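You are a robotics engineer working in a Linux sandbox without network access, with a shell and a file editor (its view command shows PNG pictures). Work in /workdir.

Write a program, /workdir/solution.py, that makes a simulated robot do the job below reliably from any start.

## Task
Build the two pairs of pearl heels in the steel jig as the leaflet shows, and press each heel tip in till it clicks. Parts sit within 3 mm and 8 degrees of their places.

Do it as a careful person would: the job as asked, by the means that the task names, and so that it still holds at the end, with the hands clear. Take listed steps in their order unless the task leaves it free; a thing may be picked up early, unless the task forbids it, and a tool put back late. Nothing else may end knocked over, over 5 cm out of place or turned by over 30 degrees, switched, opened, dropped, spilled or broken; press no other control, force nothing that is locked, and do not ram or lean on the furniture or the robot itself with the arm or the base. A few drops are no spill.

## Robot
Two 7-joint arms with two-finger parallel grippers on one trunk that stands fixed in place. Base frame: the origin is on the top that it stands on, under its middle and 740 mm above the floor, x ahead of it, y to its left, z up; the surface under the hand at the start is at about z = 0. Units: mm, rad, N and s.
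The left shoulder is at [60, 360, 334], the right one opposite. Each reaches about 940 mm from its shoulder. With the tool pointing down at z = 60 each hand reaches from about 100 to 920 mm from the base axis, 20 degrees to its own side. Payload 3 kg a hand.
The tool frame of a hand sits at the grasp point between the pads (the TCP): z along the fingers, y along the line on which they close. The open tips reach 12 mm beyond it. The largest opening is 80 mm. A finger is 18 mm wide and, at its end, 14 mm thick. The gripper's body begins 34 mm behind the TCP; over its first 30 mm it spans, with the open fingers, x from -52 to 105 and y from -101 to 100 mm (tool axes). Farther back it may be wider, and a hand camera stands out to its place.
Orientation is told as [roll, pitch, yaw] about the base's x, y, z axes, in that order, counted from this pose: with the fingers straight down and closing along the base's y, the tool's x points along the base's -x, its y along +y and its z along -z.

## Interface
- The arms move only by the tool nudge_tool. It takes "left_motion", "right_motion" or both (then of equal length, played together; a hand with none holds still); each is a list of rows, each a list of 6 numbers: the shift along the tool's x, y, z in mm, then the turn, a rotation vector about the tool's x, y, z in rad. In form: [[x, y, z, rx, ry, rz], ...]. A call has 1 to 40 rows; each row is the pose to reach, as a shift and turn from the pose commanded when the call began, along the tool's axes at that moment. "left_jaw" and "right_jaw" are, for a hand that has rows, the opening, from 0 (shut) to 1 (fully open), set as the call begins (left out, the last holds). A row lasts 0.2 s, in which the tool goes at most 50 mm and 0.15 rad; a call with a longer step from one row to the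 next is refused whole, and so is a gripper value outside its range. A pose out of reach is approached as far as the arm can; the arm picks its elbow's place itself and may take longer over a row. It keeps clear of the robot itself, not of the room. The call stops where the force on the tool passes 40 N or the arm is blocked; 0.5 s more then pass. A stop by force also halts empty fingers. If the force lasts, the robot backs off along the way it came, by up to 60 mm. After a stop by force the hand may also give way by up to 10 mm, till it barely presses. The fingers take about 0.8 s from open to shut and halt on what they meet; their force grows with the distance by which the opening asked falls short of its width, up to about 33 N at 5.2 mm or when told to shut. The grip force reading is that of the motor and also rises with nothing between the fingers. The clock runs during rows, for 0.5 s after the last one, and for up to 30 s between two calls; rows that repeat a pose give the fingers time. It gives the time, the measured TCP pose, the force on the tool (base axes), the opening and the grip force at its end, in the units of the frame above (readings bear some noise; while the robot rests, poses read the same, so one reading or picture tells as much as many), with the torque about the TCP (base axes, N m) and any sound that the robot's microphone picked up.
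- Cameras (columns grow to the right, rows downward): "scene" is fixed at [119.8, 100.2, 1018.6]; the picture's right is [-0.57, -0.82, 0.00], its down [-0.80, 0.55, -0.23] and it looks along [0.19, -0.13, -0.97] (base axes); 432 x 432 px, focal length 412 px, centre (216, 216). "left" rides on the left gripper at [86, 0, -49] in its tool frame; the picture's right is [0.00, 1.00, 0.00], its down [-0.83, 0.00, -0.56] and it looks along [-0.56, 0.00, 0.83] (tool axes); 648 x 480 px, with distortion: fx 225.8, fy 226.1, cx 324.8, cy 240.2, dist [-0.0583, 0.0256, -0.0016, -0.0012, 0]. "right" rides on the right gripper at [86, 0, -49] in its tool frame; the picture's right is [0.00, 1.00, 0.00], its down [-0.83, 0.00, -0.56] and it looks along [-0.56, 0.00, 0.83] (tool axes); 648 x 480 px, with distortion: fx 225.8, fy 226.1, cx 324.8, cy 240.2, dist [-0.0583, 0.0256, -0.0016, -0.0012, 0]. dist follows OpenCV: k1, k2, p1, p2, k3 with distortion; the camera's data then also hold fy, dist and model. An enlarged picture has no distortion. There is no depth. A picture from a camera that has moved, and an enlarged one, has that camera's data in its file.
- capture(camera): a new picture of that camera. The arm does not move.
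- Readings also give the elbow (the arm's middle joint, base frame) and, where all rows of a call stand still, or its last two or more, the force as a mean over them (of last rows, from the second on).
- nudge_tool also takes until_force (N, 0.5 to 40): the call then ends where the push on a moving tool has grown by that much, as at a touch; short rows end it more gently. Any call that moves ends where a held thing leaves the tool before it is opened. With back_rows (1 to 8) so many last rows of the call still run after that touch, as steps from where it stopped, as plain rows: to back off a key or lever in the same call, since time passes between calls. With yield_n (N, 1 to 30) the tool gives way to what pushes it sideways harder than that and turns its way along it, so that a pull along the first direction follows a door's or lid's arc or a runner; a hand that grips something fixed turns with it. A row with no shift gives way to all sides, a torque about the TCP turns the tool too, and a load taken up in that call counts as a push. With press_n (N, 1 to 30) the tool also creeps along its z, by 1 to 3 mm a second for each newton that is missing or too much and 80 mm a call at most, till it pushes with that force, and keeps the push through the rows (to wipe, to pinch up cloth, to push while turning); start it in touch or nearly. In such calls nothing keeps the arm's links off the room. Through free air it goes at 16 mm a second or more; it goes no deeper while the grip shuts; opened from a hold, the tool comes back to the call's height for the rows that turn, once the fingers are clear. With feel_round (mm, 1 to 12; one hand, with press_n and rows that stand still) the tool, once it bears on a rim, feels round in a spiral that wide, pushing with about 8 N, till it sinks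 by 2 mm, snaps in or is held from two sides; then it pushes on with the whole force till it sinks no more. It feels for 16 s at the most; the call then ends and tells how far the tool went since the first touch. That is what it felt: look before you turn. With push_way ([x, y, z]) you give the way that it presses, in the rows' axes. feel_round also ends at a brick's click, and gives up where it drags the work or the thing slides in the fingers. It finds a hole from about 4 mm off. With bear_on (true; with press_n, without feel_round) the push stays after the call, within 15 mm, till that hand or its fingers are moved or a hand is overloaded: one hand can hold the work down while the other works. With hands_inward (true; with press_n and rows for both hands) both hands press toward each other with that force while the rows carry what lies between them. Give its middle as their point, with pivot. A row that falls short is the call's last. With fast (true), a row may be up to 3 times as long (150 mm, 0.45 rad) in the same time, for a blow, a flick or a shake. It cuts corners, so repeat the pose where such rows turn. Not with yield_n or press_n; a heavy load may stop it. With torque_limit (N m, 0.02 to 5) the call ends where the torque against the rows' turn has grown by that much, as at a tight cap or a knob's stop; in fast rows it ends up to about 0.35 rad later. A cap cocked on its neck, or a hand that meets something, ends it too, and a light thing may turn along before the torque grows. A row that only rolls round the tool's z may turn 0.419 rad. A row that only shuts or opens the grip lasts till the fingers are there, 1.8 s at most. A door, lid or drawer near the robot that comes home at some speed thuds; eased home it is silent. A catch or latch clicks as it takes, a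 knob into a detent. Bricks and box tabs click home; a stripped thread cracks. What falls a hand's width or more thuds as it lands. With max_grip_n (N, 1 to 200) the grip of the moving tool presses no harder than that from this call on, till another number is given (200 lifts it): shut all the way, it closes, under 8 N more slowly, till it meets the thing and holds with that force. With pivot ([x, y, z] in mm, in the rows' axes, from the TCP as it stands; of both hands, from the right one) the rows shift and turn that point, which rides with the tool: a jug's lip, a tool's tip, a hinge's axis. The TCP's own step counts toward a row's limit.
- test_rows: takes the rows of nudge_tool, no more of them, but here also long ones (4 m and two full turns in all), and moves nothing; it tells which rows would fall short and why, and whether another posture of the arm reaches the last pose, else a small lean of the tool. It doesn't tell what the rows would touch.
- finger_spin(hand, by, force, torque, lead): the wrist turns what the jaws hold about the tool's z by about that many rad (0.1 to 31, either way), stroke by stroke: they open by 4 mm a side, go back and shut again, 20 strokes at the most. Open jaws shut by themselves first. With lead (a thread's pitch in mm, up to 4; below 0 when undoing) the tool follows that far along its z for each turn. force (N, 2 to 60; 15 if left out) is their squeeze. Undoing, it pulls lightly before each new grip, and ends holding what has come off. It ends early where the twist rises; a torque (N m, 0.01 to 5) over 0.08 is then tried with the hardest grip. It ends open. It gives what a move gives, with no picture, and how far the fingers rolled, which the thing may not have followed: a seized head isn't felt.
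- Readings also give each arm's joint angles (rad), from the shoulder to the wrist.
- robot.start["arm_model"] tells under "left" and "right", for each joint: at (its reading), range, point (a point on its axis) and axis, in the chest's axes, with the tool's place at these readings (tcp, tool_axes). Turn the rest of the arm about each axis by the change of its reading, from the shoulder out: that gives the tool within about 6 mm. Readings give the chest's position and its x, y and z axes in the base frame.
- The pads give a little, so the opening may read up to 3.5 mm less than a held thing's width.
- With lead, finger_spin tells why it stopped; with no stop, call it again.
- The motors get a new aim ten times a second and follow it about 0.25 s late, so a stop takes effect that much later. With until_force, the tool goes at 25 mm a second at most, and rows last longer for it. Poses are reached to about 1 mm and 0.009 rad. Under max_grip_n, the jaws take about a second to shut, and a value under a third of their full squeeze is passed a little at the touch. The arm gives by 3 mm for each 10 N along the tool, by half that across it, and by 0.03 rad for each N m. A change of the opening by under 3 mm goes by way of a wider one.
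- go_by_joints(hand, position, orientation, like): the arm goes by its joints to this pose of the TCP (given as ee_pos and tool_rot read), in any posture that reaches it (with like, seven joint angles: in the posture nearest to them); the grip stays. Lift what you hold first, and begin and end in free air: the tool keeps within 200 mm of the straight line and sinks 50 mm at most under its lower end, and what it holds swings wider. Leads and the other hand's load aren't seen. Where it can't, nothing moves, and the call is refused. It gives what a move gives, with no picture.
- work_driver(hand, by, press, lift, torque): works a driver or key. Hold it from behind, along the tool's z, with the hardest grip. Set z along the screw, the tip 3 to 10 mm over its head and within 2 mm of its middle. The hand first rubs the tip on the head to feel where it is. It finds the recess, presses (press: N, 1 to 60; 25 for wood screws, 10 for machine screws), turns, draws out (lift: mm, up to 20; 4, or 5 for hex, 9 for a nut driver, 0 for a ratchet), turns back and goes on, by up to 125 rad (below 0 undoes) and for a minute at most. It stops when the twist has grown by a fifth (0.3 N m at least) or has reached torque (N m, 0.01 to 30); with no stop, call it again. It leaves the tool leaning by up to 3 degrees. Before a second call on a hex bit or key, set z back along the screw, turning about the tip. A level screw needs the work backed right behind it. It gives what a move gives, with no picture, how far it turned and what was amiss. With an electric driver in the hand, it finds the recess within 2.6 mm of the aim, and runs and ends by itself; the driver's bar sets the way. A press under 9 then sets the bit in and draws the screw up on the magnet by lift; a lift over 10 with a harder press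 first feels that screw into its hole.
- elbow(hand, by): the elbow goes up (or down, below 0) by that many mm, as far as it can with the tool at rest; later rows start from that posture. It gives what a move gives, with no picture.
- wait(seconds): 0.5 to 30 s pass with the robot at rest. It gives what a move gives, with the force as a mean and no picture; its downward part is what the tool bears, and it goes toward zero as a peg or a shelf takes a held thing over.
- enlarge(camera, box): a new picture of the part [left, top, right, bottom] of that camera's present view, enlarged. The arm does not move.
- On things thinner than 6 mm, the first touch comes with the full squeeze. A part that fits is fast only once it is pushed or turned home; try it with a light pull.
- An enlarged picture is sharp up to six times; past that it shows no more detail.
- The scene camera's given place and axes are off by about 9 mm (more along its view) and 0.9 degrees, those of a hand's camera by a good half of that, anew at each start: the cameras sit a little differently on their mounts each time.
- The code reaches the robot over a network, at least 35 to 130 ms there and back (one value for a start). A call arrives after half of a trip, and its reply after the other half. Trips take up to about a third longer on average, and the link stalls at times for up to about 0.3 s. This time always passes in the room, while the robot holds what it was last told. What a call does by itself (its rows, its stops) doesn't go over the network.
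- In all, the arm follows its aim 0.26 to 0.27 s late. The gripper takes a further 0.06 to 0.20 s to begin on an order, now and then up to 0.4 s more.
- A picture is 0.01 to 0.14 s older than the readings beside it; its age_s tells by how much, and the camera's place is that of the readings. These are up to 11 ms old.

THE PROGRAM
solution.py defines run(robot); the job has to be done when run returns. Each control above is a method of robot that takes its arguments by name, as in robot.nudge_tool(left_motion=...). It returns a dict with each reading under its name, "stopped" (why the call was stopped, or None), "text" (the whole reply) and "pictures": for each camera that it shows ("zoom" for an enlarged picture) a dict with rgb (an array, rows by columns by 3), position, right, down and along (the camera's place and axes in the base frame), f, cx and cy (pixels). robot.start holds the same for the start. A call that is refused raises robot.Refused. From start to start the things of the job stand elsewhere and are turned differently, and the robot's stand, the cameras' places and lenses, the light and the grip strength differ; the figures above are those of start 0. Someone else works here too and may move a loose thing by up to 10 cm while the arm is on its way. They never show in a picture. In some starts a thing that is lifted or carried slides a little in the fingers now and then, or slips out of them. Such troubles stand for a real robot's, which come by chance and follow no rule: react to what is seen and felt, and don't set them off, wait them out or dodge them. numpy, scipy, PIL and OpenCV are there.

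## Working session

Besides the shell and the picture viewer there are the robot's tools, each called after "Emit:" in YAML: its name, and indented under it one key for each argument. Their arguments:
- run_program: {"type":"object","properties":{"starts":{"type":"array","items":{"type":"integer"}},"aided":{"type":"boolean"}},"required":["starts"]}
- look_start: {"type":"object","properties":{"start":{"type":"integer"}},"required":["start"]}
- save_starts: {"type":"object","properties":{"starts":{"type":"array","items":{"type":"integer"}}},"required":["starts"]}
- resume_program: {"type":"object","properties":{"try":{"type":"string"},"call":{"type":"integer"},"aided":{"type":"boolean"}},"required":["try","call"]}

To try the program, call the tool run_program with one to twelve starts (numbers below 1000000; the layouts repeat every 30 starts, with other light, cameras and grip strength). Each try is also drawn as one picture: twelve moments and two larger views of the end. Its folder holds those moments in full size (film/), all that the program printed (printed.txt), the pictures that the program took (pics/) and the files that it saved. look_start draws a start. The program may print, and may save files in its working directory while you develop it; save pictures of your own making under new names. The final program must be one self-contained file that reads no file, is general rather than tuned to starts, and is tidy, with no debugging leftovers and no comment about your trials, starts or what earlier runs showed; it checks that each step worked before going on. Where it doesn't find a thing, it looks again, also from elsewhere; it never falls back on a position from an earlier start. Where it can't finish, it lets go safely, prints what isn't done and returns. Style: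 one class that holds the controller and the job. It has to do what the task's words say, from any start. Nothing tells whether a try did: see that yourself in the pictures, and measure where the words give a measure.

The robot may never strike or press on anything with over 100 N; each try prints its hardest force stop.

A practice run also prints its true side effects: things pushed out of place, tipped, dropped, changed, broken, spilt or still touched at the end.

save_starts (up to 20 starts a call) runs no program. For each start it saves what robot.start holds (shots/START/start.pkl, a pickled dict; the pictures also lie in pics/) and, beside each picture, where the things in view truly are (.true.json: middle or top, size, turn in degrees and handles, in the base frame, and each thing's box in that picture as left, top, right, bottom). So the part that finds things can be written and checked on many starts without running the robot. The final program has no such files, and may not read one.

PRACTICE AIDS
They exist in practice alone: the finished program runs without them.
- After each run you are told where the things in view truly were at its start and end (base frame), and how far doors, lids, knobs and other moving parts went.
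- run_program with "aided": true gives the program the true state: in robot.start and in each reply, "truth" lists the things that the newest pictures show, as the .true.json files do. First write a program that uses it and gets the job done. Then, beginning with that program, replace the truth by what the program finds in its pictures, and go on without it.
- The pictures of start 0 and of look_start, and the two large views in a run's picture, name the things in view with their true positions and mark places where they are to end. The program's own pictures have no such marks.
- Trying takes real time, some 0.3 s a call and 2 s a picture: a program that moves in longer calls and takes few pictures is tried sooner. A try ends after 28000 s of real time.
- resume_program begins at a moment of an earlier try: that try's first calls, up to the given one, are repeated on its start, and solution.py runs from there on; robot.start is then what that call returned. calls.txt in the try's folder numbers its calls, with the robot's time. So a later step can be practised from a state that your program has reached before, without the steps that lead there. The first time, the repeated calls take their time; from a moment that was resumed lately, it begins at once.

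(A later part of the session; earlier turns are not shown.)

```bash
cd /workdir && cat src/70_pick.py
```

```text
    # ------------------------------------------------------------ picking up

    def target(self, step):
        """Where a step's part is to end: in the jig, or on the tube of the block that stands there."""
        pose = self.jig @ frame((0, step.y, step.height))
        if step.kind not in ('block', 'keeper'):
            pose[:2, 3] = self.steps[POCKET_YS.index(step.y)].thing.pose[:2, 3]
        return pose

    def crowding(self, tools, ways, opening, without, sink=0.0):
        """A cost for tool poses where the hand has little room on its way in; infinite where it has none."""
        balls = np.vstack([HAND_BALLS + (0, 0, 0, 2.5), finger_balls(opening)])
        centres = carry(tools, balls[:, :3])
        ground = room_gaps([mat_solid(self.jig)], centres, balls[:, 3], 0, 2) + sink
        solids = self.kit_solids(without) + surroundings(self.jig) + robot_feet(self.arms.values())
        path = centres + np.array([0, 12, 30, 60])[:, None, None, None] * np.reshape(ways, (-1, 1, 3))
        gaps = room_gaps(solids, path.reshape((-1,) + centres.shape[1:]), balls[:, 3], -40, 9).reshape(4, -1).min(0)
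        return np.where((ground > 0.6) & (gaps > 1.2), 1.5 * (1 - gaps / 9) ** 2, np.inf)

    def best_placing(self, hand, step, thing, grip, near=None):
        """The best tool pose at which to put a held thing in its place, with its posture and cost."""
        tools = placings(step.kind, self.target(step), grip)
        released = shifted(tools, UP * (PIN_LENGTH / 2 if step.kind == 'tip' else 0))
        costs = self.crowding(released, UP, width_of(step.kind) + 8, thing)
        joints, lift = np.zeros((len(tools), 7)), UP * (HOVER - step.height - lowest_point(step.kind))
        clear = np.isfinite(costs)
        if clear.any():
            joints[clear], effort = self.postures(hand, tools[clear], PARKED, lift)
            costs[clear] += effort + (0 if near is None else 0.2 * np.linalg.norm((joints[clear] - near) * JOINT_WEIGHTS, axis=1))
        k = costs.argmin()
        return Record(tool=tools[k], hover=shifted(tools[k], lift), joints=joints[k], cost=costs[k])

    def clear_grasps(self, thing, anyhow=False):
        """For each direction of the hand, the best grasp of a part that has room; cheapest first.

        anyhow: the grasp need not suit the part's place, so a pearl may be held by any two sides.
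        """
        if thing.kind == 'keeper':
            plans = keeper_grasps(thing, self.jig)
            for plan in plans:
                plan.cost += self.crowding(plan.tool[None], way_up(plan.tool), plan.opening, thing)[0]
            return sorted([plan for plan in plans if np.isfinite(plan.cost)], key=lambda plan: plan.cost)
        waiting, best = grasps(thing.kind, frame(thing.pose[:3, 3]) if anyhow and thing.kind == 'pearl' else thing.pose), {}
        while waiting:
            batch, waiting = waiting[:150], waiting[150:]
            tools = np.array([plan.tool for plan in batch])
            roomy, tight = (self.crowding(tools, way_up(tools), width_of(thing.kind) + play, thing) for play in (14, 6))
            for plan, wide, narrow in zip(batch, roomy, tight + 0.7):
                plan.cost, plan.opening = plan.cost + min(wide, narrow), width_of(thing.kind) + (14 if wide <= narrow else 6)
                if np.isfinite(plan.cost):
                    best[plan.lean, plan.spin] = min(best.get((plan.lean, plan.spin), plan), plan, key=lambda one: one.cost)
            waiting = [plan for plan in waiting if plan.cost + 0.2 < getattr(best.get((plan.lean, plan.spin)), 'cost', np.inf)]
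        return sorted(best.values(), key=lambda plan: plan.cost)

    def best_grasp(self, hand, step, thing, plans):
        """Out of these grasps, the best for a hand that is to do the step, if one is given; None where none will do."""
        best, placing_costs = Record(cost=np.inf), {}
        for first in range(0, len(plans), 48):
            batch = plans[first:first + 48]
            if batch[0].cost + 0.6 > best.cost:
                break
            tools = np.array([plan.tool for plan in batch])
            joints, effort = self.postures(hand, tools, PARKED, way_up(tools) * HOVER)
            costs = [plan.cost for plan in batch] + effort + 0.2 * np.linalg.norm((joints - self.joints(hand)) * JOINT_WEIGHTS, axis=1)
            for k in np.argsort(costs)[:12]:
                plan = batch[k]
                key = plan.lean, plan.spin if thing.kind in ('block', 'keeper') else 0
                if costs[k] < best.cost - 0.1 and key not in placing_costs:
                    placing_costs[key] = self.best_placing(hand, step, thing, inverse(plan.tool) @ thing.pose).cost if step else 0
                if costs[k] + placing_costs.get(key, np.inf) < best.cost:
                    best = Record(hand=hand, thing=thing, tool=plan.tool, hover=shifted(plan.tool, way_up(plan.tool) * HOVER),
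                                  opening=plan.opening, joints=joints[k], cost=costs[k] + placing_costs[key])
        return best if np.isfinite(best.cost) else None

    def hover(self, hand, plan):
        """Bring the tool over a planned pose, and make sure that the arm can go down to it."""
        near = abs(plan.joints - self.joints(hand)).max() < 0.35 and self.reaches(hand, [plan.hover])
        arrived = self.glide(hand, plan.hover) is None if near else self.travel(hand, plan.joints, plan.hover)
        if not (arrived and self.reaches(hand, [plan.tool])):
            self.barred[hand].append(plan.tool)
            raise Setback(f'the {hand} hand does not get there that way')

    def choose_grasp(self, things, step):
        """The best grasp of any of these things, preferring the hand that is at work."""
        plans = []
        choices = [(thing, self.clear_grasps(thing, step is None)) for thing in things]
        for hand in sorted(self.mat, key=lambda one: one != self.hand):
            for thing, clear in choices:
                extra = 1.0 * (hand != self.hand) + 20 * max(0.5 - thing.trust, 0) + 1.5 * thing.tries
                reach = max(np.linalg.norm(pose[:3, 3] - self.arms[hand].base) for pose in [thing.pose] + ([self.target(step)] if step else []))
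                if clear and reach < 860 and all(plan.cost > clear[0].cost + extra + 0.6 for plan in plans):
                    plan = self.best_grasp(hand, step, thing, clear)
                    if plan:
                        plan.cost += extra
                        plans.append(plan)
        return min(plans, key=lambda plan: plan.cost, default=None)

    def take(self, things, step=None):
        """Pick up one of these parts, in a way that suits the step if one is given. Tells whether there was a way."""
        plan = self.choose_grasp(things, step)
        if plan is None:
            return False
        hand, known = plan.hand, plan.thing
        name = f'the {known.colour} {known.kind}'
        self.use(hand)
        self.hover(hand, plan)
        known.tries += 1
        middle = middle_of(known.kind, known.pose)
        self.scan(hand, middle, 130)
        thing = self.examine(hand, middle, 12, (known.kind,), known.supports)
        if thing is None or thing.trust < SURE:
            self.forget([known, thing])
            raise Setback(f'{name} is no longer there')
        plan = self.best_grasp(hand, step, thing, self.clear_grasps(thing, step is None))
        if plan is None or thing.colour != known.colour:
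            raise Setback(f'{name} is not as it seemed')
        way = way_up(plan.tool)
        self.hover(hand, plan)
        if self.glide(hand, shifted(plan.tool, way * 45), 5, plan.opening, until_force=10):
            raise Setback(f'the way down to {name} is not free')
        before = middle_of(thing.kind, thing.pose)
        view = self.look(hand, before, VIEW_RADIUS[thing.kind])
        found = refit([thing.view, view], thing)
        view.fits = thing.view.fits = [(thing.kind, found.pose)]
        log('take', thing.kind, thing.colour, 'trust %.2f share %.2f sup %.2f' % (thing.trust, found.share, support(view, thing.kind, found.pose, 0.8)), before, middle_of(thing.kind, found.pose) - before, found.pose[:3, 2], 'cost %.2f' % plan.cost)
        if found.share < 0.35:
            raise Setback(f'{name} has moved')
        thing.pose = found.pose
        self.close_on(hand, shifted(plan.tool, middle_of(thing.kind, thing.pose) - before), way, width_of(thing.kind))
        self.lift(hand, thing, way)
        return True

    def close_on(self, hand, tool, way, width):
        """Go down to a grasp pose and shut the fingers on something of that width."""
        self.glide(hand, self.approach(hand, tool, way, (22, 14, 7)), 2, until_force=5)
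        log('at', (self.tool(hand) - tool)[:3, 3])
        if np.linalg.norm(self.tool(hand)[:3, 3] - tool[:3, 3]) > 3:
            raise Setback('the fingers met something')
        opening = self.opening(hand)
        self.set_fingers(hand, 0)
        if not -5.8 < self.opening(hand) - width < 2.5:
            self.set_fingers(hand, opening)
            raise Setback('the fingers missed')

    def lift(self, hand, thing, way):
        self.held, thing.grip = thing, inverse(self.tool(hand)) @ thing.pose
        thing.width, thing.grip_known, thing.setbacks = self.opening(hand), True, 0
        thing.grip[1, 3] -= middle_of(thing.kind, thing.grip)[1]
        start = self.aim[hand]
        if self.nudge(hand, [shifted(start, way * rise) for rise in np.r_[2, 5, 10, np.linspace(18, HOVER, 7)]]):
            raise Setback(f'the {thing.kind} does not come free')

    def free_places(self, thing):
        """Tool poses at which a held part could be set down, and what speaks against each."""
        if thing.kind == 'keeper':
            tools = placings('keeper', self.jig @ frame((KEEPER_EDGE + 2, 0, SPACER_TOP + KEEPER_HALF[2])), thing.grip)
            return tools, np.zeros(len(tools))
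        grid = np.array([(x, y, MAT_TOP) for x in range(-120, 101, 20) for y in range(-340, 341, 20)], float)
        spots = carry(self.jig, grid)
        room = room_gaps(self.kit_solids(), spots[:, None] + UP * 6, np.zeros(1), -100, 80)
        reach = np.min([abs(np.linalg.norm(spots - self.arms[hand].base, axis=1) - 480) for hand in self.mat], 0)
        costs = np.maximum(80 - room, 0) / 12 + np.linalg.norm(spots - self.tool(self.hand)[:3, 3], axis=1) / 400 + (abs(grid[:, 0]) + reach) / 200
        some = np.argsort(costs)[:48:3]
        tools = frame(spots[some])[:, None] @ resting_tools(thing.kind, thing.grip)
        return tools.reshape(-1, 4, 4), np.repeat(costs[some], tools.shape[1])

    def set_down(self):
        """Put the held thing down where there is room, so that it can be taken anew."""
        hand, thing = self.hand, self.held
        tools, costs = self.free_places(thing)
        costs += self.crowding(tools, UP, width_of(thing.kind) + 9, thing, 1)
        k = self.travel_to_best(hand, shifted(tools, UP * HOVER), costs + self.postures(hand, tools)[1])
        if k is None:
            raise Setback(f'there is no room to put the {thing.kind} down')
        if not self.glide(hand, shifted(tools[k], UP * 20), 5, until_force=8):
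            self.glide(hand, shifted(tools[k], -UP * (3 if thing.grip_known else 15)), 1.5, until_force=4)
        self.held = None
        self.forget([thing])
        self.set_fingers(hand, self.opening(hand) + 10)
        self.rise(hand)
        if thing.kind != 'keeper':
            self.take_stock(tools[k][:3, 3])

    def shift_part(self, things):
        """Move one of these parts to a free spot, or else a part that crowds them."""
        middles = np.array([middle_of(thing.kind, thing.pose) for thing in things])
        neighbours = [thing for thing in self.loose() if thing.kind in SHAPES
                      and 1 < np.linalg.norm(middles - middle_of(thing.kind, thing.pose), axis=1).min() < 90]
        if not self.take(things) and not self.take(neighbours):
            raise Setback(f'there is no way to take the {things[0].colour} {things[0].kind}')
        self.set_down()

    def study_keeper(self, hand, keeper):
        """Measure the lying keeper's pose from where the hand is."""
        view = self.look(hand, keeper.pose[:3, 3], 130)
        found = fit_keeper(view, keeper.pose, keeper.pose, (3, 2) + FINE, 1.4)
        if found is None:
            raise Setback('the keeper has moved')
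        keeper.pose = found.pose
        view.fits = [('keeper', found.pose)]
        log('keeper', (inverse(self.jig) @ found.pose)[:3, 3], turn_vector(found.pose[:3, :3] @ self.jig[:3, :3].T) * 1000, found.share)

    def draw_keeper(self, hand, keeper, goal):
        """Bring the keeper to where a hand can take it across; it is pinched between its middle holes."""
        tools = keeper.pose @ frame(UP * max(9, MAT_TOP + 14 - keeper.pose[2, 3])) @ spins(2) @ frame(rotation=TOOL_DOWN)
        k = self.travel_to_best(hand, shifted(tools, UP * HOVER), self.crowding(tools, UP, 44, keeper))
        if k is None:
            raise Setback('the keeper cannot be reached')
        grip = inverse(tools[k]) @ keeper.pose
        self.set_fingers(hand, 44)
        self.study_keeper(hand, keeper)
        self.close_on(hand, keeper.pose @ inverse(grip), UP, KEEPER_WEB)
        gap = (keeper.pose - goal)[:3]
        if abs(gap[:, 3] / (30, 20, 2)).max() > 1 or angle_between(keeper.pose[:3, 2], UP) > 0.03 or abs(keeper.pose[:3, 1] @ goal[:3, 0]) > 0.02:
            self.lift(hand, keeper, UP)
            return self.set_down()
        for _ in range(2):
            self.glide(hand, shifted(self.aim[hand], (goal - self.tool(hand) @ grip)[:3, 3] * (1, 1, 0)), 3, until_force=15)
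        keeper.pose = shifted(keeper.pose, (self.tool(hand) @ grip - keeper.pose)[:3, 3] * (1, 1, 0))
        self.set_fingers(hand, 44)
        self.glide(hand, shifted(self.aim[hand], UP * HOVER), 12)
        self.study_keeper(hand, keeper)

    def fetch_keeper(self, step):
        """Take the keeper; or else clear the way for that by one move."""
        self.use(min(self.mat, key=lambda hand: abs(np.linalg.norm(self.jig[:3, 3] - self.arms[hand].base) - 450) - 100 * (hand == self.hand)))
        keeper = self.find_keeper(self.hand)
        self.scan(self.hand, keeper.pose[:3, 3], 200)
        plan = self.choose_grasp([keeper], step)
        if plan is None:
            goal = self.jig @ frame((KEEPER_EDGE, 0, SPACER_TOP + KEEPER_HALF[2]))
            balls = np.vstack([balls_of('keeper'), [(-x, 0, z, 10) for x in (38, 46) for z in (4, 18)]])
            in_the_way = [thing for thing in self.loose() if thing.kind in SHAPES
                          and room_gaps(solids_of(thing.kind, thing.pose), carry(goal[None], balls[:, :3]), balls[:, 3])[0] < 1]
            if in_the_way:
                return self.shift_part(in_the_way)
            self.draw_keeper(self.hand, keeper, goal)
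            plan = self.choose_grasp(self.loose('keeper'), step)
        if plan:
            log('keeper plan', plan.cost, plan.opening, (inverse(self.jig) @ plan.tool)[:3, 3], plan.tool[:3, 2])
            hand, grip = plan.hand, inverse(plan.tool) @ keeper.pose
            self.use(hand)
            self.hover(hand, plan)
            self.set_fingers(hand, plan.opening)
            self.study_keeper(hand, keeper)
            self.close_on(hand, keeper.pose @ inverse(grip), way_up(plan.tool), width_of('keeper'))
            self.lift(hand, keeper, way_up(plan.tool))

    def fetch(self, step):
        """Take a part for the step; or else move one so that it can be taken."""
        if step.kind == 'keeper':
            return self.fetch_keeper(step)
        if (step.kind, step.colour) in self.missing() and not self.loose(step.kind, step.colour):
            self.take_stock()
        things = self.loose(step.kind, step.colour)
        if not things:
            raise Setback(f'no {step.colour} {step.kind} is found')
        if not self.take(things, step) and not self.look_closer(things):
            self.shift_part(things)
```

```bash
cd /workdir && cat src/80_place.py src/90_job.py; cat w/spy.py w/e2.py w/ed.py w/res.py dev.py
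```

```text
    # ------------------------------------------------------------ putting in place

    def study_load(self, hand):
        """Measure how the held thing sits in the fingers."""
        thing, tool = self.held, self.tool(hand)
        expected = tool @ thing.grip
        point = carry(tool, np.array([(45, 0, 8)]))[0] if thing.kind == 'keeper' else middle_of(thing.kind, expected)
        view = self.look(hand, point, 60 if thing.kind == 'keeper' else VIEW_RADIUS[thing.kind])
        lean = (0.02 if thing.kind in ('block', 'tip') else 0.1, 0.1)
        slides = [shifted(expected, UP * slide) for slide in (0, -3, -6)]
        pose, share = refine(view, MODELS[thing.kind], slides, held_near(expected, (3, 1, 3), lean, side=tool[:3, 1]))
        grip = inverse(tool) @ pose
        log('load', thing.kind, 'share %.2f' % share, grip[:3, 3], 'd', (grip - thing.grip)[:3, 3], 'turn', turn_vector(grip[:3, :3] @ thing.grip[:3, :3].T) * 1000)
        view.fits = [(thing.kind, pose)]
        if share < 0.35:
            thing.grip_known = False
            raise Setback(f'the {thing.kind} does not sit in the fingers as it should')
        thing.grip = grip

    def study_seat(self, hand, step):
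        """Where the step's part has to go, as the hand's camera sees the jig, or the keeper and the tube."""
        target = self.target(step)
        if step.kind == 'keeper':
            return target
        kind, base = ('jig', self.jig) if step.kind == 'block' else ('keeper', self.steps[4].thing.pose)
        view = self.look(hand, self.jig[:3, 3] + self.jig[:3, 1] * step.y + UP * (POCKET_RIM if kind == 'jig' else 60), 75)
        pose, share = refine(view, MODELS[kind], base, held_near(base, 1, 0.001, 0.002), (2,) + FINE)
        error = (pose - base)[:3, 3] * (share > 0.35)
        view.fits = [(kind, pose)]
        log('base', kind, 'share %.2f' % share, error)
        if step.kind == 'block':
            return shifted(target, error)
        block = shifted(self.steps[POCKET_YS.index(step.y)].thing.pose, error)
        model = model_above('block', TUBE_TOP - 0.5 - min(step.entry, 15) * (step.kind != 'tip'))
        pose, share = refine(view, model, block, held_near(block, (1, 1, 0.02), 0.0002, 0.001), FINE)
        log('seat', 'share %.2f' % share, (pose - block)[:3, 3])
        view.fits.append(('block', pose))
        return shifted(target, error + (pose - block)[:3, 3] * (share > 0.4))

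    def insert(self, hand, step, tool):
        """Lower the held thing into its seat, trying lightly round about where it meets the rim. Tells whether it is in."""
        key = carry(self.held.grip, UP[None] * lowest_point(step.kind))[0]
        inside, through = max(step.entry - 1.9, step.entry / 2), max(step.entry - 5, -1)

        def offset(pose):
            return (self.tool(hand) - pose)[:3] @ np.r_[key, 1]

        aim = self.approach(hand, tool, UP, step.entry + np.array([11, 8, 5, 2.5]), key)
        for count in range(PECKS):
            aside = 0.3 * np.sqrt(count) * np.array([np.cos(2.4 * count), np.sin(2.4 * count), 0])
            heights = np.r_[step.entry + 2.5, np.arange(step.entry + 2.5, through, -1.2), through]
            self.nudge(hand, [shifted(aim, aside + UP * height) for height in heights], until_force=4 + count / 5)
            log('peck', step.kind, count, offset(tool) - UP * step.entry)
            if offset(tool)[2] < inside:
                break
            aim = shifted(aim, (aside - offset(tool)) * (1, 1, 0) / (count + 4))
        else:
            self.nudge(hand, [self.aim[hand]] * 2, press_n=6, feel_round=2, push_way=(-UP @ self.aim[hand][:3, :3]).tolist())
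            self.aim[hand] = self.tool(hand)
            if offset(tool)[2] > inside:
                return False
        play = {'block': 0.8, 'tip': 7.0}.get(step.kind, 2.5)
        for force in (7, 12):
            if offset(tool)[2] > play:
                self.glide(hand, shifted(self.aim[hand], -UP * (offset(tool)[2] + 1)), 2.5, until_force=force)
        log('in', offset(tool))
        return offset(tool)[2] < play + 1.5

    def put(self, step):
        """Bring the held thing to its place and let go."""
        hand, thing = self.hand, self.held
        for studied in (False, True):
            plan = self.best_placing(hand, step, thing, thing.grip, self.joints(hand))
            if not np.isfinite(plan.cost):
                raise Setback(f'the {step.kind} cannot be put in as it is held')
            self.hover(hand, plan)
            if not studied:
                self.study_load(hand)

        def tool_for(target):
            if step.kind in ('block', 'keeper'):
                return max(placings(step.kind, target, thing.grip), key=lambda tool: tool[:3, 1] @ plan.tool[:3, 1])
            return spun_toward(target, (plan.tool @ thing.grip)[:3, 1]) @ inverse(thing.grip)

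        for _ in range(2):
            if self.glide(hand, shifted(tool_for(self.target(step)), UP * (step.entry + 15)), 5, until_force=8):
                raise Setback(f'the way down for the {step.kind} is not free')
            self.study_load(hand)
            if self.insert(hand, step, tool_for(self.study_seat(hand, step))):
                self.held = None
                self.forget([thing])
                self.set_fingers(hand, width_of(step.kind) + 9)
                self.glide(hand, shifted(self.aim[hand], UP * (100 if step.kind == 'keeper' else 45)), 12)
                return
        raise Setback(f'the {step.kind} does not go in')

    def seen_in_place(self, hand, step):
        """Whether the hand's camera shows the step's part in its place; a tip may still stand proud."""
        target = self.target(step)
        view = self.look(hand, middle_of(step.kind, target), VIEW_RADIUS[step.kind] + 5)
        model = model_above('block', 3) if step.kind == 'block' else MODELS[step.kind]
        starts = [shifted(target, UP * rise) for rise in ((0, 3, 6) if step.kind in ('tip', 'keeper') else (0, 2))]
        pose, share = refine(view, model, starts, held_near(target, (0.5, 0.5, 5), 0.05, 0.05))
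        shift, lean = (pose - target)[:3, 3], angle_between(pose[:3, 2], UP)
        view.fits = [(step.kind, pose)]
        log('placed', step.kind, 'share %.2f' % share, shift, 'lean %.3f' % lean)
        return (share > 0.38 and np.linalg.norm(shift[:2]) < 2.8 and -2.8 < shift[2] < (8 if step.kind == 'tip' else 2.5)
                and lean < (0.035 if step.kind in ('block', 'keeper') else 0.12))

    def confirm(self, step, from_here):
        """Look whether the step's part is in its place, if need be from several sides, and note it there."""
        hand, target = self.hand, self.target(step)
        seen = from_here and self.seen_in_place(hand, step)
        self.rise(hand)
        for side in ((-0.7, 0.2, 1), (-0.2, -0.6, 1)):
            distance = 280 if step.kind == 'keeper' else 170
            seen = seen or (self.stand_over(hand, middle_of(step.kind, target), distance, side) and self.seen_in_place(hand, step))
        if seen:
            step.thing = Record(kind=step.kind, colour=step.colour, pose=target, placed=True, trust=1.0)
            self.forget(self.loose('keeper') if step.kind == 'keeper' else [])
            self.things.append(step.thing)
        return seen

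    def press(self, step):
        """Press a tip with the shut fingers till it clicks home."""
        hand = self.hand
        tools = self.target(step) @ frame(UP * (SHAPES['tip'].top + 12)) @ spins(12) @ frame(rotation=TOOL_DOWN)
        k = self.travel_to_best(hand, shifted(tools, UP * 45), self.postures(hand, tools)[1])
        if k is None:
            raise Setback('the tip cannot be reached')
        self.set_fingers(hand, 0)
        for force in (20, 28, 36):
            aim = self.approach(hand, tools[k], UP, (20, 15, 11))
            self.glide(hand, shifted(aim, -UP * 14), 1.2, until_force=force)
            clicked, rest = 'snap' in self.reading.get('heard', ''), (self.tool(hand) - tools[k])[2, 3]
            log('press', force, (self.tool(hand) - tools[k])[:3, 3], clicked)
            self.glide(hand, shifted(aim, UP * 22), 6)
            if -3 < rest < (2.5 if clicked else 1.2 * (force > 30)):
                step.done = True
                return self.rise(hand)
        raise Setback('the tip does not click home')

    # ------------------------------------------------------------ the job

    def jig_guesses(self):
        """Where the jig seems to be: to the scene camera, as the arms stand and with both parked, then to the hands."""
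        picture = self.reading['pictures']['scene']
        yield spot_jig(make_view(picture, camera_pose(picture)))[1]
        for hand in HANDS:
            self.use(hand)
        picture = self.robot.capture(camera='scene')['pictures']['scene']
        yield spot_jig(make_view(picture, camera_pose(picture)))[1]
        for hand, y in zip(HANDS, (200, -200)):
            self.use(hand)
            if self.stand_over(hand, np.array([350, y, 0]), 480):
                yield spot_jig(self.look(hand, np.array([350, y, 0]), 450))[1]

    def get_ready(self):
        """Find the jig, calibrate the hands' cameras on it and take stock of the bench."""
        for self.jig in self.jig_guesses():
            for hand in HANDS:
                self.rise(hand, 380)
            for hand in HANDS[::-1 if self.jig[1, 3] > 0 else 1]:
                self.use(hand)
                self.calibrate(hand)
                log(hand, hand in self.mat, self.jig[:3, 3], turn_vector(self.jig[:3, :3]) * 1000)
            if self.mat:
                self.use(self.hand if self.hand in self.mat else next(iter(self.mat)))
                self.find_keeper(self.hand)
                return self.take_stock()
        raise Setback('the jig is not found')

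    def attempt(self, step):
        """Go on with a step from where it stands."""
        if self.held and (self.held.kind, self.held.colour) != (step.kind, step.colour):
            self.set_down()
        if step.thing is None and self.held is None:
            self.fetch(step)
            checkpoint(self, 'taken')
        if self.held:
            self.put(step)
            if not self.confirm(step, True):
                raise Setback(f'the {step.colour} {step.kind} is not seen in its place')
        if step.thing and step.kind == 'tip':
            self.press(step)
        step.done = step.thing is not None

    def recover(self, step):
        """After a setback: get the hand clear, put down what it holds badly, and look for whatever has gone astray."""
        hand, place = self.hand, self.tool(self.hand)[:3, 3]
        lost = self.held if self.opening(hand) < 2 else None
        if lost:
            self.forget([lost])
            self.held = None
        self.rise(hand)
        if self.held:
            self.held.setbacks += 1
            if self.held.setbacks > 1 or not self.held.grip_known:
                self.set_down()
            return
        if lost and step.thing is None and np.linalg.norm((place - self.target(step)[:3, 3])[:2]) < 60:
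            self.confirm(step, False)
        self.take_stock(place)

    def carry_out(self, step):
        """Work at a step till it is done; a setback is followed by a new attempt."""
        setback = None
        for _ in range(ATTEMPTS):
            try:
                if setback:
                    self.recover(step)
                setback = None
                self.attempt(step)
            except (Setback, self.robot.Refused) as trouble:
                setback = trouble
                log('SETBACK', trouble)
                print(f'Setback: {trouble}.')
            if step.done:
                return
        raise Setback(f'the {step.colour} {step.kind} could not be put in')

    def stand_clear(self):
        """Put down whatever is held and park the arms."""
        try:
            if self.hand:
                self.rise(self.hand)
            if self.held:
                self.set_down()
            for hand in sorted(HANDS, key=lambda one: one == self.hand):
                self.use(hand)
        except (Setback, self.robot.Refused) as trouble:
            print(f'The hands are not quite clear: {trouble}.')

    def build(self):
        try:
            self.get_ready()
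            for step in self.steps:
                self.carry_out(step)
        except (Setback, self.robot.Refused) as trouble:
            print(f'Stopped: {trouble}.')
        self.stand_clear()
        left = [f'{step.colour} {step.kind}' for step in self.steps if not step.done]
        print(f'Not done: {", ".join(left)}.' if left else 'Both pairs of heels are built, and all four tips are pressed home.')


def run(robot):
    HeelBuilder(robot).build()


import pickle, time, io, sys, base64, zlib, traceback
np.set_printoptions(precision=2, suppress=True, linewidth=200)
LOGF = open('log.txt', 'w')
def log(*a): print(*a, file=LOGF, flush=True)
class Spy:
    def __init__(s, robot, n=0):
        s.r, s.start, s.Refused, s.n, s.truth, s.all = robot, robot.start, robot.Refused, n, None, {}
    def __getattr__(s, name):
        def call(**kw):
            s.n += 1
            try: r = getattr(s.r, name)(**kw)
            except s.r.Refused as e:
                log(s.n, name, 'REFUSED', e, {k: (np.round(v, 3).tolist() if k != 'hand' else v) for k, v in kw.items() if 'motion' not in k}); raise
            s.truth = r.get('truth')
            if name == 'test_rows' and 'short' in r['text']: log(s.n, r['text'])
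            if name in ('go_by_joints', 'nudge_tool', 'wait'):
                h = kw.get('hand') or ('left' if 'left_motion' in kw else 'right')
                extra = {k: v for k, v in r.items() if k not in ('t', 'text', 'pictures', 'stopped', 'truth') and not k.startswith(('left', 'right', 'chest', 'stopped'))}
                log(' ', s.n, name[:2], h[0], 't', round(r['t']), r[h + '_ee_pos'], r[h + '_tool_rot'], 'F', r[h + '_contact_force'], 'w', r[h + '_width'], r[h + '_finger_force'],
                    {k: (round(v, 2) if isinstance(v, float) else v) for k, v in kw.items() if 'motion' not in k and k not in ('hand', 'position', 'orientation', 'like', 'push_way')} or '', (r['stopped'] or '').replace('the force on the tool changed by as much as was asked', 'FORCE').split(';')[0], extra or '')
            return r
        return call
def slim(v):
    return Record(**{**vars(v), 'blurs': {}})
VIEWS = []
_look = HeelBuilder.look
def look_and_keep(self, hand, point, radius):
    for old in VIEWS[-6:-5]: pack(old)
    v = _look(self, hand, point, radius); v.n = self.robot.n; v.by = sys._getframe(1).f_code.co_name; v.point = np.array(point)
    v.truth = self.robot.truth; v.held = self.held and (self.held.kind, self.held.grip.copy()); VIEWS.append(v)
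    return v
HeelBuilder.look = look_and_keep
def pack(v):
    k = [i for i, w in enumerate(VIEWS) if w is v][0]; v.blurs = {}
    if v.rgb is None: return
    w = slim(v); w.jpg = cv2.imencode('.jpg', v.rgb, [cv2.IMWRITE_JPEG_QUALITY, 95, cv2.IMWRITE_JPEG_SAMPLING_FACTOR, cv2.IMWRITE_JPEG_SAMPLING_FACTOR_444])[1]; w.rgb = None; VIEWS[k] = w
def save_views(b):
    for v in list(VIEWS): pack(v)
    pickle.dump(dict(views=VIEWS, jig=b.jig, mount=b.mount), open('views.pkl', 'wb'))
STATES = {}
def checkpoint(b, tag):
    for t in b.things: t.view = None
    d = {k: v for k, v in vars(b).items() if k not in ('robot', 'reading')}
    d['lens'] = {h: {**l, 'rgb': np.zeros((480, 648, 0))} for h, l in b.lens.items()}
    d['reading'] = {k: v for k, v in b.reading.items() if k not in ('pictures', 'truth', 'arm_model')}
    STATES[b.robot.n] = pickle.dumps(d); pickle.dump(STATES, open('states.pkl', 'wb'))
    log('== CHECKPOINT', b.robot.n, tag, 'cpu %.0f' % time.process_time())
def builder(robot):
    if RESUME is None: return HeelBuilder(Spy(robot))
    b = HeelBuilder.__new__(HeelBuilder); vars(b).update(pickle.loads(zlib.decompress(base64.b64decode(RESUME[1])))); b.robot = Spy(robot, RESUME[0])
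    return b
RESUME = None
_ready = HeelBuilder.get_ready
def get_ready(b):
    if b.jig is None:
        _ready(b)
        for t in b.things: log(t.kind, t.colour, t.pose[:3, 3], t.pose[:3, 2], '%.2f' % t.trust)
        checkpoint(b, 'ready')
HeelBuilder.get_ready = get_ready
_carry_out = HeelBuilder.carry_out
def carry_out(b, step):
    if not step.done:
        _carry_out(b, step); checkpoint(b, 'done %d' % b.steps.index(step) if 0 else 'done'); save_views(b) if 0 else None
HeelBuilder.carry_out = carry_out
def run(robot):
    b = builder(robot)
    try:
        b.build()
    except Exception:
        log(traceback.format_exc()); print(traceback.format_exc()[-300:])
    checkpoint(b, 'end'); save_views(b)
import sys
def sub(f,a,b,n=1):
    p='/workdir/src/'+[x for x in __import__('os').listdir('/workdir/src') if x.startswith(f)][0]
    s=open(p).read(); assert s.count(a)==n,(f,a,s.count(a)); open(p,'w').write(s.replace(a,b))
import sys,pickle,base64,zlib
S=pickle.load(open(f'runs/{sys.argv[1]}/states.pkl','rb')); n=int(sys.argv[2])
open('solution.py','a').write(f"\nRESUME = ({n}, {base64.b64encode(zlib.compress(S[n]))!r})\n")
import glob,pickle
exec(''.join(open(f).read() for f in sorted(glob.glob('/workdir/src/*.py'))))
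M0=turn([-0.4688,-0.4677,1.5205])
def oldview(z,p,R,off=(-4.32,.49,6.34),rv=(-.0025,.0015,.0042)):
    tool=frame(p,R)
    return Record(rgb=z['rgb'],f=z['f'],centre=np.array([z['cx'],z['cy']])-.5,pose=tool@frame(np.array([86,0,-49.])+off,M0@turn(rv)),tool=None,screens=[],blurs={})
def draw(view,model,pose,im=None,S=1,reach=.3):
    if im is None: im=cv2.resize(view.rgb[:,:,::-1],None,fx=S,fy=S,interpolation=cv2.INTER_CUBIC)
    m=measure(view,model,pose[None],reach)
    for (u,v),o,c in zip((project(view,m.points)+.5)*S-.5,m.offset,m.clarity):
        cv2.circle(im,(int(round(u*16)),int(round(v*16))),22,(0,255,0) if c>.4 and abs(o)<.5*reach else (0,0,255),-1,cv2.LINE_AA,4)
    return im
def grid(ims,n,out,flip=True,scale=1):
    H=max(i.shape[0] for i in ims);W=max(i.shape[1] for i in ims)
    ims=[cv2.copyMakeBorder(np.ascontiguousarray(i[::-1,::-1] if flip else i),0,H-i.shape[0],0,W-i.shape[1],0) for i in ims]
    while len(ims)%n: ims.append(np.zeros_like(ims[0]))
    im=np.vstack([np.hstack(ims[i:i+n]) for i in range(0,len(ims),n)])
    cv2.imwrite(out,im if scale==1 else cv2.resize(im,None,fx=scale,fy=scale,interpolation=cv2.INTER_AREA))
def load_survey(run):
    d=pickle.load(open(run+'/log.pkl','rb')); S=[v for k,h,v,t in d['log'] if k=='survey']; T={}
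    for k,h,v,t in d['log']:
        if t:
            for cam in (t.values() if isinstance(t,dict) else [t]):
                for x in (cam['things'] if isinstance(cam,dict) else cam): T[(x['name'],tuple(x['centre']))]=x
    return d['jig'],S,list(T.values())
def solid_lines(view,solids,im):
    for s in solids:
        m=outline_mask(view,[s],0).astype(np.uint8)
        cv2.drawContours(im,cv2.findContours(m,cv2.RETR_LIST,cv2.CHAIN_APPROX_NONE)[0],-1,(0,255,255),1)
    return im
ARMS=[Record(base=np.array([60.,y,0])) for y in (360,-360)]
KIND={'heel block':'block','crystal ring':'ring','pearl':'pearl','heel tip':'tip','keeper plate':'keeper','heel leaflet':'leaflet'}
def kind_of(name): return [v for k,v in KIND.items() if k in name][:1] and [v for k,v in KIND.items() if k in name][0] or name
def load_views(run):
    d=pickle.load(open(f'runs/{run}/views.pkl','rb'))
    for v in d['views']: v.rgb=cv2.imdecode(v.jpg,1)
    return d
def show(views,out,n=3,scale=1,reach=.35):
    ims=[]
    for v in views:
        im=v.rgb[:,:,::-1].copy()
        for k,p in getattr(v,'fits',[]): im=draw(v,MODELS[k],p,im,reach=reach)
        im=np.ascontiguousarray(im[::-1,::-1]); cv2.putText(im,'%d %s'%(v.n,v.by),(8,30),0,.9,(255,255,0),2); ims.append(im); v.blurs={}
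    grid(ims,n,out,flip=False,scale=scale)
def log(*a): print(*a)
def state(run,n=None):
    S=pickle.load(open(f'runs/{run}/states.pkl','rb')); b=HeelBuilder.__new__(HeelBuilder); vars(b).update(pickle.loads(S[n or max(S)])); return b
np.set_printoptions(precision=2,suppress=True,linewidth=200)
def checkpoint(*a): pass
_state=state
def state(run,n=None):
    b=_state(run,n); st=pickle.load(open('shots/0/start.pkl','rb'))
    for h in HANDS:
        new=make_arm(st['arm_model'][h],frame(st['chest position'],np.transpose(st['chest axes'])))
        b.arms[h]=new
    b.barred={h:[] for h in HANDS}; return b
```

```bash
cd /workdir && for s in 3 4 5 6 11 12 15 16; do echo "== $s"; grep -n -E "SETBACK" runs/019_start$s/log.txt | cut -c1-110 | awk -F'SETBACK' '{print $1 $2}' | tr '\n' ';' | cut -c1-1500; echo; done
```

```text
== 3
207: the block does not go in;292: the block does not go in;629: the fingers missed;632: the white pearl is no longer there;700: the left hand does not get there that way;703: the silver ring is not as it seemed;707: the left hand does not get there that way;709: the left hand does not get there that way;711: the left hand does not get there that way;713: the left hand does not get there that way;715: the left hand does not get there that way;717: the left hand does not get there that way;719: the left hand does not get there that way;721: the left hand does not get there that way;723: the left hand does not get there that way;725: the left hand does not get there that way;

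== 4
186: the block does not go in;271: the block does not go in;354: the fingers missed;357: the silver block is no longer there;426: the keeper has slipped;531: the right hand does not get there that way;535: the right hand does not get there that way;539: the right hand does not get there that way;543: the right hand does not get there that way;547: the right hand does not get there that way;551: the right hand does not get there that way;555: the right hand does not get there that way;559: the right hand does not get there that way;563: the right hand does not get there that way;567: the right hand does not get there that way;571: the right hand does not get there that way;

== 5
221: the block does not go in;588: the right hand does not get there that way;783: the left hand does not get there that way;785: the left hand does not get there that way;830: the black tip is no longer there;

== 6
89: the left hand does not get there that way;93: the left hand does not get there that way;95: the left hand does not get there that way;97: the left hand does not get there that way;114: the right hand does not get there that way;116: the right hand does not get there that way;218: the block does not go in;303: the block does not go in;571: the left hand does not get there that way;573: the left hand does not get there that way;705: there is no way to take the silver ring;706: there is no way to take the silver ring;707: there is no way to take the silver ring;708: there is no way to take the silver ring;709: there is no way to take the silver ring;710: there is no way to take the silver ring;711: there is no way to take the silver ring;712: there is no way to take the silver ring;713: there is no way to take the silver ring;714: there is no way to take the silver ring;715: there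 is no way to take the silver ring;

== 11
61: the fingers missed;64: the pink block is no longer there;76: the block has slipped;337: the left hand does not get there that way;387: the left hand does not get there that way;410: the left hand does not get there that way;413: the left hand does not get there that way;

== 12
93: the fingers missed;96: the pink block is no longer there;138: the block has slipped;287: the block does not go in;372: the block does not go in;392: the block has slipped;504: the left hand does not get there that way;506: the left hand does not get there that way;508: the left hand does not get there that way;510: the left hand does not get there that way;513: the left hand does not get there that way;517: the left hand does not get there that way;520: the left hand does not get there that way;522: the left hand does not get there that way;524: the left hand does not get there that way;527: the left hand does not get there that way;531: the left hand does not get there that way;535: the left hand does not get there that way;

== 15
297: the fingers missed;300: the gold ring is no longer there;372: the left hand does not get there that way;380: the left hand does not get there that way;675: the left hand does not get there that way;

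== 16
119: the block has slipped;124: the pink block is no longer there;130: the pink block is no longer there;136: the pink block is no longer there;142: the pink block is no longer there;148: the pink block is no longer there;
```

```bash
cd /workdir && ls runs/019_start5; cat runs/019_start5/calls.txt | tail -3; ls w | tr '\n' ' '
```

```text
calls.txt
film
film.png
log.txt
pics
printed.txt
solution.py
states.pkl
views.pkl
880 1393.0 s nudge_tool
881 1394.5 s nudge_tool
882 1397.3 s go_by_joints
C.pkl a.py b.py e1.py e2.py e3.py e4.py e5.py ed.py id.py med.py p.py plan.py probe.pkl res.py show.py spy.py 
```

```bash
cd /workdir && sed -n '120,222p' runs/019_start5/log.txt | cut -c1-190 | grep -v "^  " ; sed -n '140,165p' runs/019_start5/log.txt | cut -c1-200
```

```text
in [-0.62 -0.26  0.3 ]
placed block share 0.73 [ 0.37 -0.44 -0.39] lean 0.004
== CHECKPOINT 148 done cpu 96
take block silver trust 0.72 share 0.51 sup 0.29 [ 164.77 -211.65   25.79] [-0.1  -0.2  -0.42] [-0.28 -0.    0.96] cost 2.09
at [-0.29  0.15  0.23]
== CHECKPOINT 163 taken cpu 110
load block share 0.59 [24.02 -0.14 42.36] d [ 0.67 -0.21 -0.48] turn [16.81  0.29 27.47]
load block share 0.57 [23.98 -0.2  42.34] d [-0.05 -0.05 -0.02] turn [ -8.66  -2.75 -16.68]
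base jig share 0.31 [ 0. -0. -0.]
peck block 0 [-0.25 -0.57  1.05]
peck block 1 [ 0.76 -0.47  0.95]
peck block 2 [ 0.75 -0.23  0.96]
peck block 3 [0.77 0.34 0.95]
peck block 4 [-0.33  0.44  1.05]
peck block 5 [ 0.17 -0.97  1.05]
peck block 6 [-0.13  0.43  0.75]
peck block 7 [-0.06 -0.37  0.95]
peck block 8 [0.98 0.03 0.95]
peck block 9 [-1.72  0.63  0.85]
peck block 10 [ 0.6  -1.81  0.85]
peck block 11 [0.51 1.23 1.05]
peck block 12 [-0.3  -1.27  0.85]
peck block 13 [ 1.05 -0.17  0.65]
peck block 14 [-0.44  1.67  0.76]
peck block 15 [-0.43 -1.26  1.05]
load block share 0.55 [23.69 -0.02 42.33] d [-0.29  0.17 -0.01] turn [-6.77 -3.67 -6.26]
base jig share 0.31 [ 0. -0. -0.]
peck block 0 [0.52 0.17 0.91]
peck block 1 [ 0.9  -1.57  1.2 ]
peck block 2 [-0.22 -1.77  1.  ]
peck block 3 [-0.   -1.06  1.  ]
peck block 4 [-1.01 -1.43  0.91]
peck block 5 [ 0.53 -1.33  1.01]
peck block 6 [-0.24  0.23  1.  ]
peck block 7 [-0.47 -1.83  0.71]
peck block 8 [ 1.19 -0.53  1.21]
peck block 9 [-0.73 -0.37  0.8 ]
peck block 10 [ 0.49 -0.97  0.8 ]
peck block 11 [0.69 1.23 0.9 ]
peck block 12 [-1.1  -0.76  0.9 ]
peck block 13 [0.8  0.48 1.  ]
peck block 14 [-0.8   0.88  0.9 ]
peck block 15 [ 0.4  -0.92  0.9 ]
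SETBACK the block does not go in
  168 nu l t 288 [350.6, -26.3, 158.5] [-0.002, -0.525, 1.571] F [-0.4, 0.3, 0.2] w 7.5 28.3   
  170 nu l t 292 [350.2, -24.8, 85.7] [-0.002, -0.527, 1.571] F [0.8, 0.4, 0.7] w 7.5 28.0 {'until_force': 8}  
load block share 0.57 [23.98 -0.2  42.34] d [-0.05 -0.05 -0.02] turn [ -8.66  -2.75 -16.68]
base jig share 0.31 [ 0. -0. -0.]
  173 nu l t 293 [350.3, -25.9, 82.1] [-0.002, -0.525, 1.553] F [0.7, -0.7, -0.9] w 7.5 27.9 {'until_force': 8}  
  174 nu l t 294 [350.6, -24.7, 78.2] [-0.002, -0.527, 1.553] F [-1.0, 0.5, -0.3] w 7.5 28.0 {'until_force': 8}  
  175 nu l t 295 [350.3, -24.3, 75.1] [-0.002, -0.527, 1.553] F [-0.3, -0.5, -0.7] w 7.5 27.8 {'until_force': 8}  
  176 nu l t 296 [349.4, -24.8, 73.6] [-0.002, -0.527, 1.553] F [1.0, 1.1, 0.0] w 7.5 28.1 {'until_force': 8}  
  177 nu l t 298 [350.2, -25.8, 71.9] [-0.002, -0.525, 1.553] F [-0.2, -0.6, 0.6] w 7.5 28.0 {'until_force': 4.0} stopped in row 6 (left hand): FORCE 
peck block 0 [-0.25 -0.57  1.05]
  178 nu l t 300 [351.2, -25.8, 71.8] [-0.002, -0.527, 1.553] F [0.6, -0.5, 0.4] w 7.5 28.0 {'until_force': 4.2} stopped in row 5 (left hand): FORCE 
peck block 1 [ 0.76 -0.47  0.95]
  179 nu l t 302 [351.2, -25.9, 71.8] [-0.002, -0.534, 1.562] F [-0.6, 0.1, 0.3] w 7.5 27.6 {'until_force': 4.4} stopped in row 7 (left hand): FORCE 
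peck block 2 [ 0.75 -0.23  0.96]
  180 nu l t 304 [351.3, -24.9, 71.8] [0.0, -0.525, 1.554] F [-0.6, -1.0, 0.2] w 7.5 28.0 {'until_force': 4.6} stopped in row 6 (left hand): FORCE 
peck block 3 [0.77 0.34 0.95]
  181 nu l t 305 [350.2, -24.8, 71.9] [0.0, -0.525, 1.554] F [0.2, 1.1, 1.0] w 7.5 28.5 {'until_force': 4.8} stopped in row 6 (left hand): FORCE 
peck block 4 [-0.33  0.44  1.05]
  182 nu l t 307 [350.4, -26.4, 71.9] [-0.007, -0.529, 1.557] F [-0.4, -0.1, 0.2] w 7.5 27.7 {'until_force': 5.0} stopped in row 5 (left hand): FORCE 
peck block 5 [ 0.17 -0.97  1.05]
  183 nu l t 309 [350.1, -25.0, 71.6] [-0.007, -0.529, 1.557] F [-0.3, 1.0, 0.3] w 7.5 27.9 {'until_force': 5.2} stopped in row 7 (left hand): FORCE 
peck block 6 [-0.13  0.43  0.75]
  184 nu l t 311 [350.6, -25.8, 71.8] [0.003, -0.529, 1.561] F [-0.5, -0.4, 0.9] w 7.5 28.4 {'until_force': 5.4} stopped in row 7 (left hand): FORCE 
peck block 7 [-0.06 -0.37  0.95]
  185 nu l t 313 [351.3, -25.4, 71.8] [-0.005, -0.529, 1.557] F [-0.6, -0.5, -0.2] w 7.5 28.2 {'until_force': 5.6} stopped in row 7 (left hand): FORCE 
peck block 8 [0.98 0.03 0.95]
```

```bash
cd /workdir && cat w/show.py; export OMP_NUM_THREADS=1 OPENBLAS_NUM_THREADS=1; ./py w/show.py 019_start5 150 200 0.6
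```

```text
from dev import *
import sys
d=load_views(sys.argv[1]); a,b=int(sys.argv[2]),int(sys.argv[3])
V=[v for v in d['views'] if a<=v.n<=b and (len(sys.argv)<6 or v.by in sys.argv[5].split(','))]
sc=float(sys.argv[4]) if len(sys.argv)>4 else .8
show(V,'v/a.png',int(2.5/sc),sc)
```

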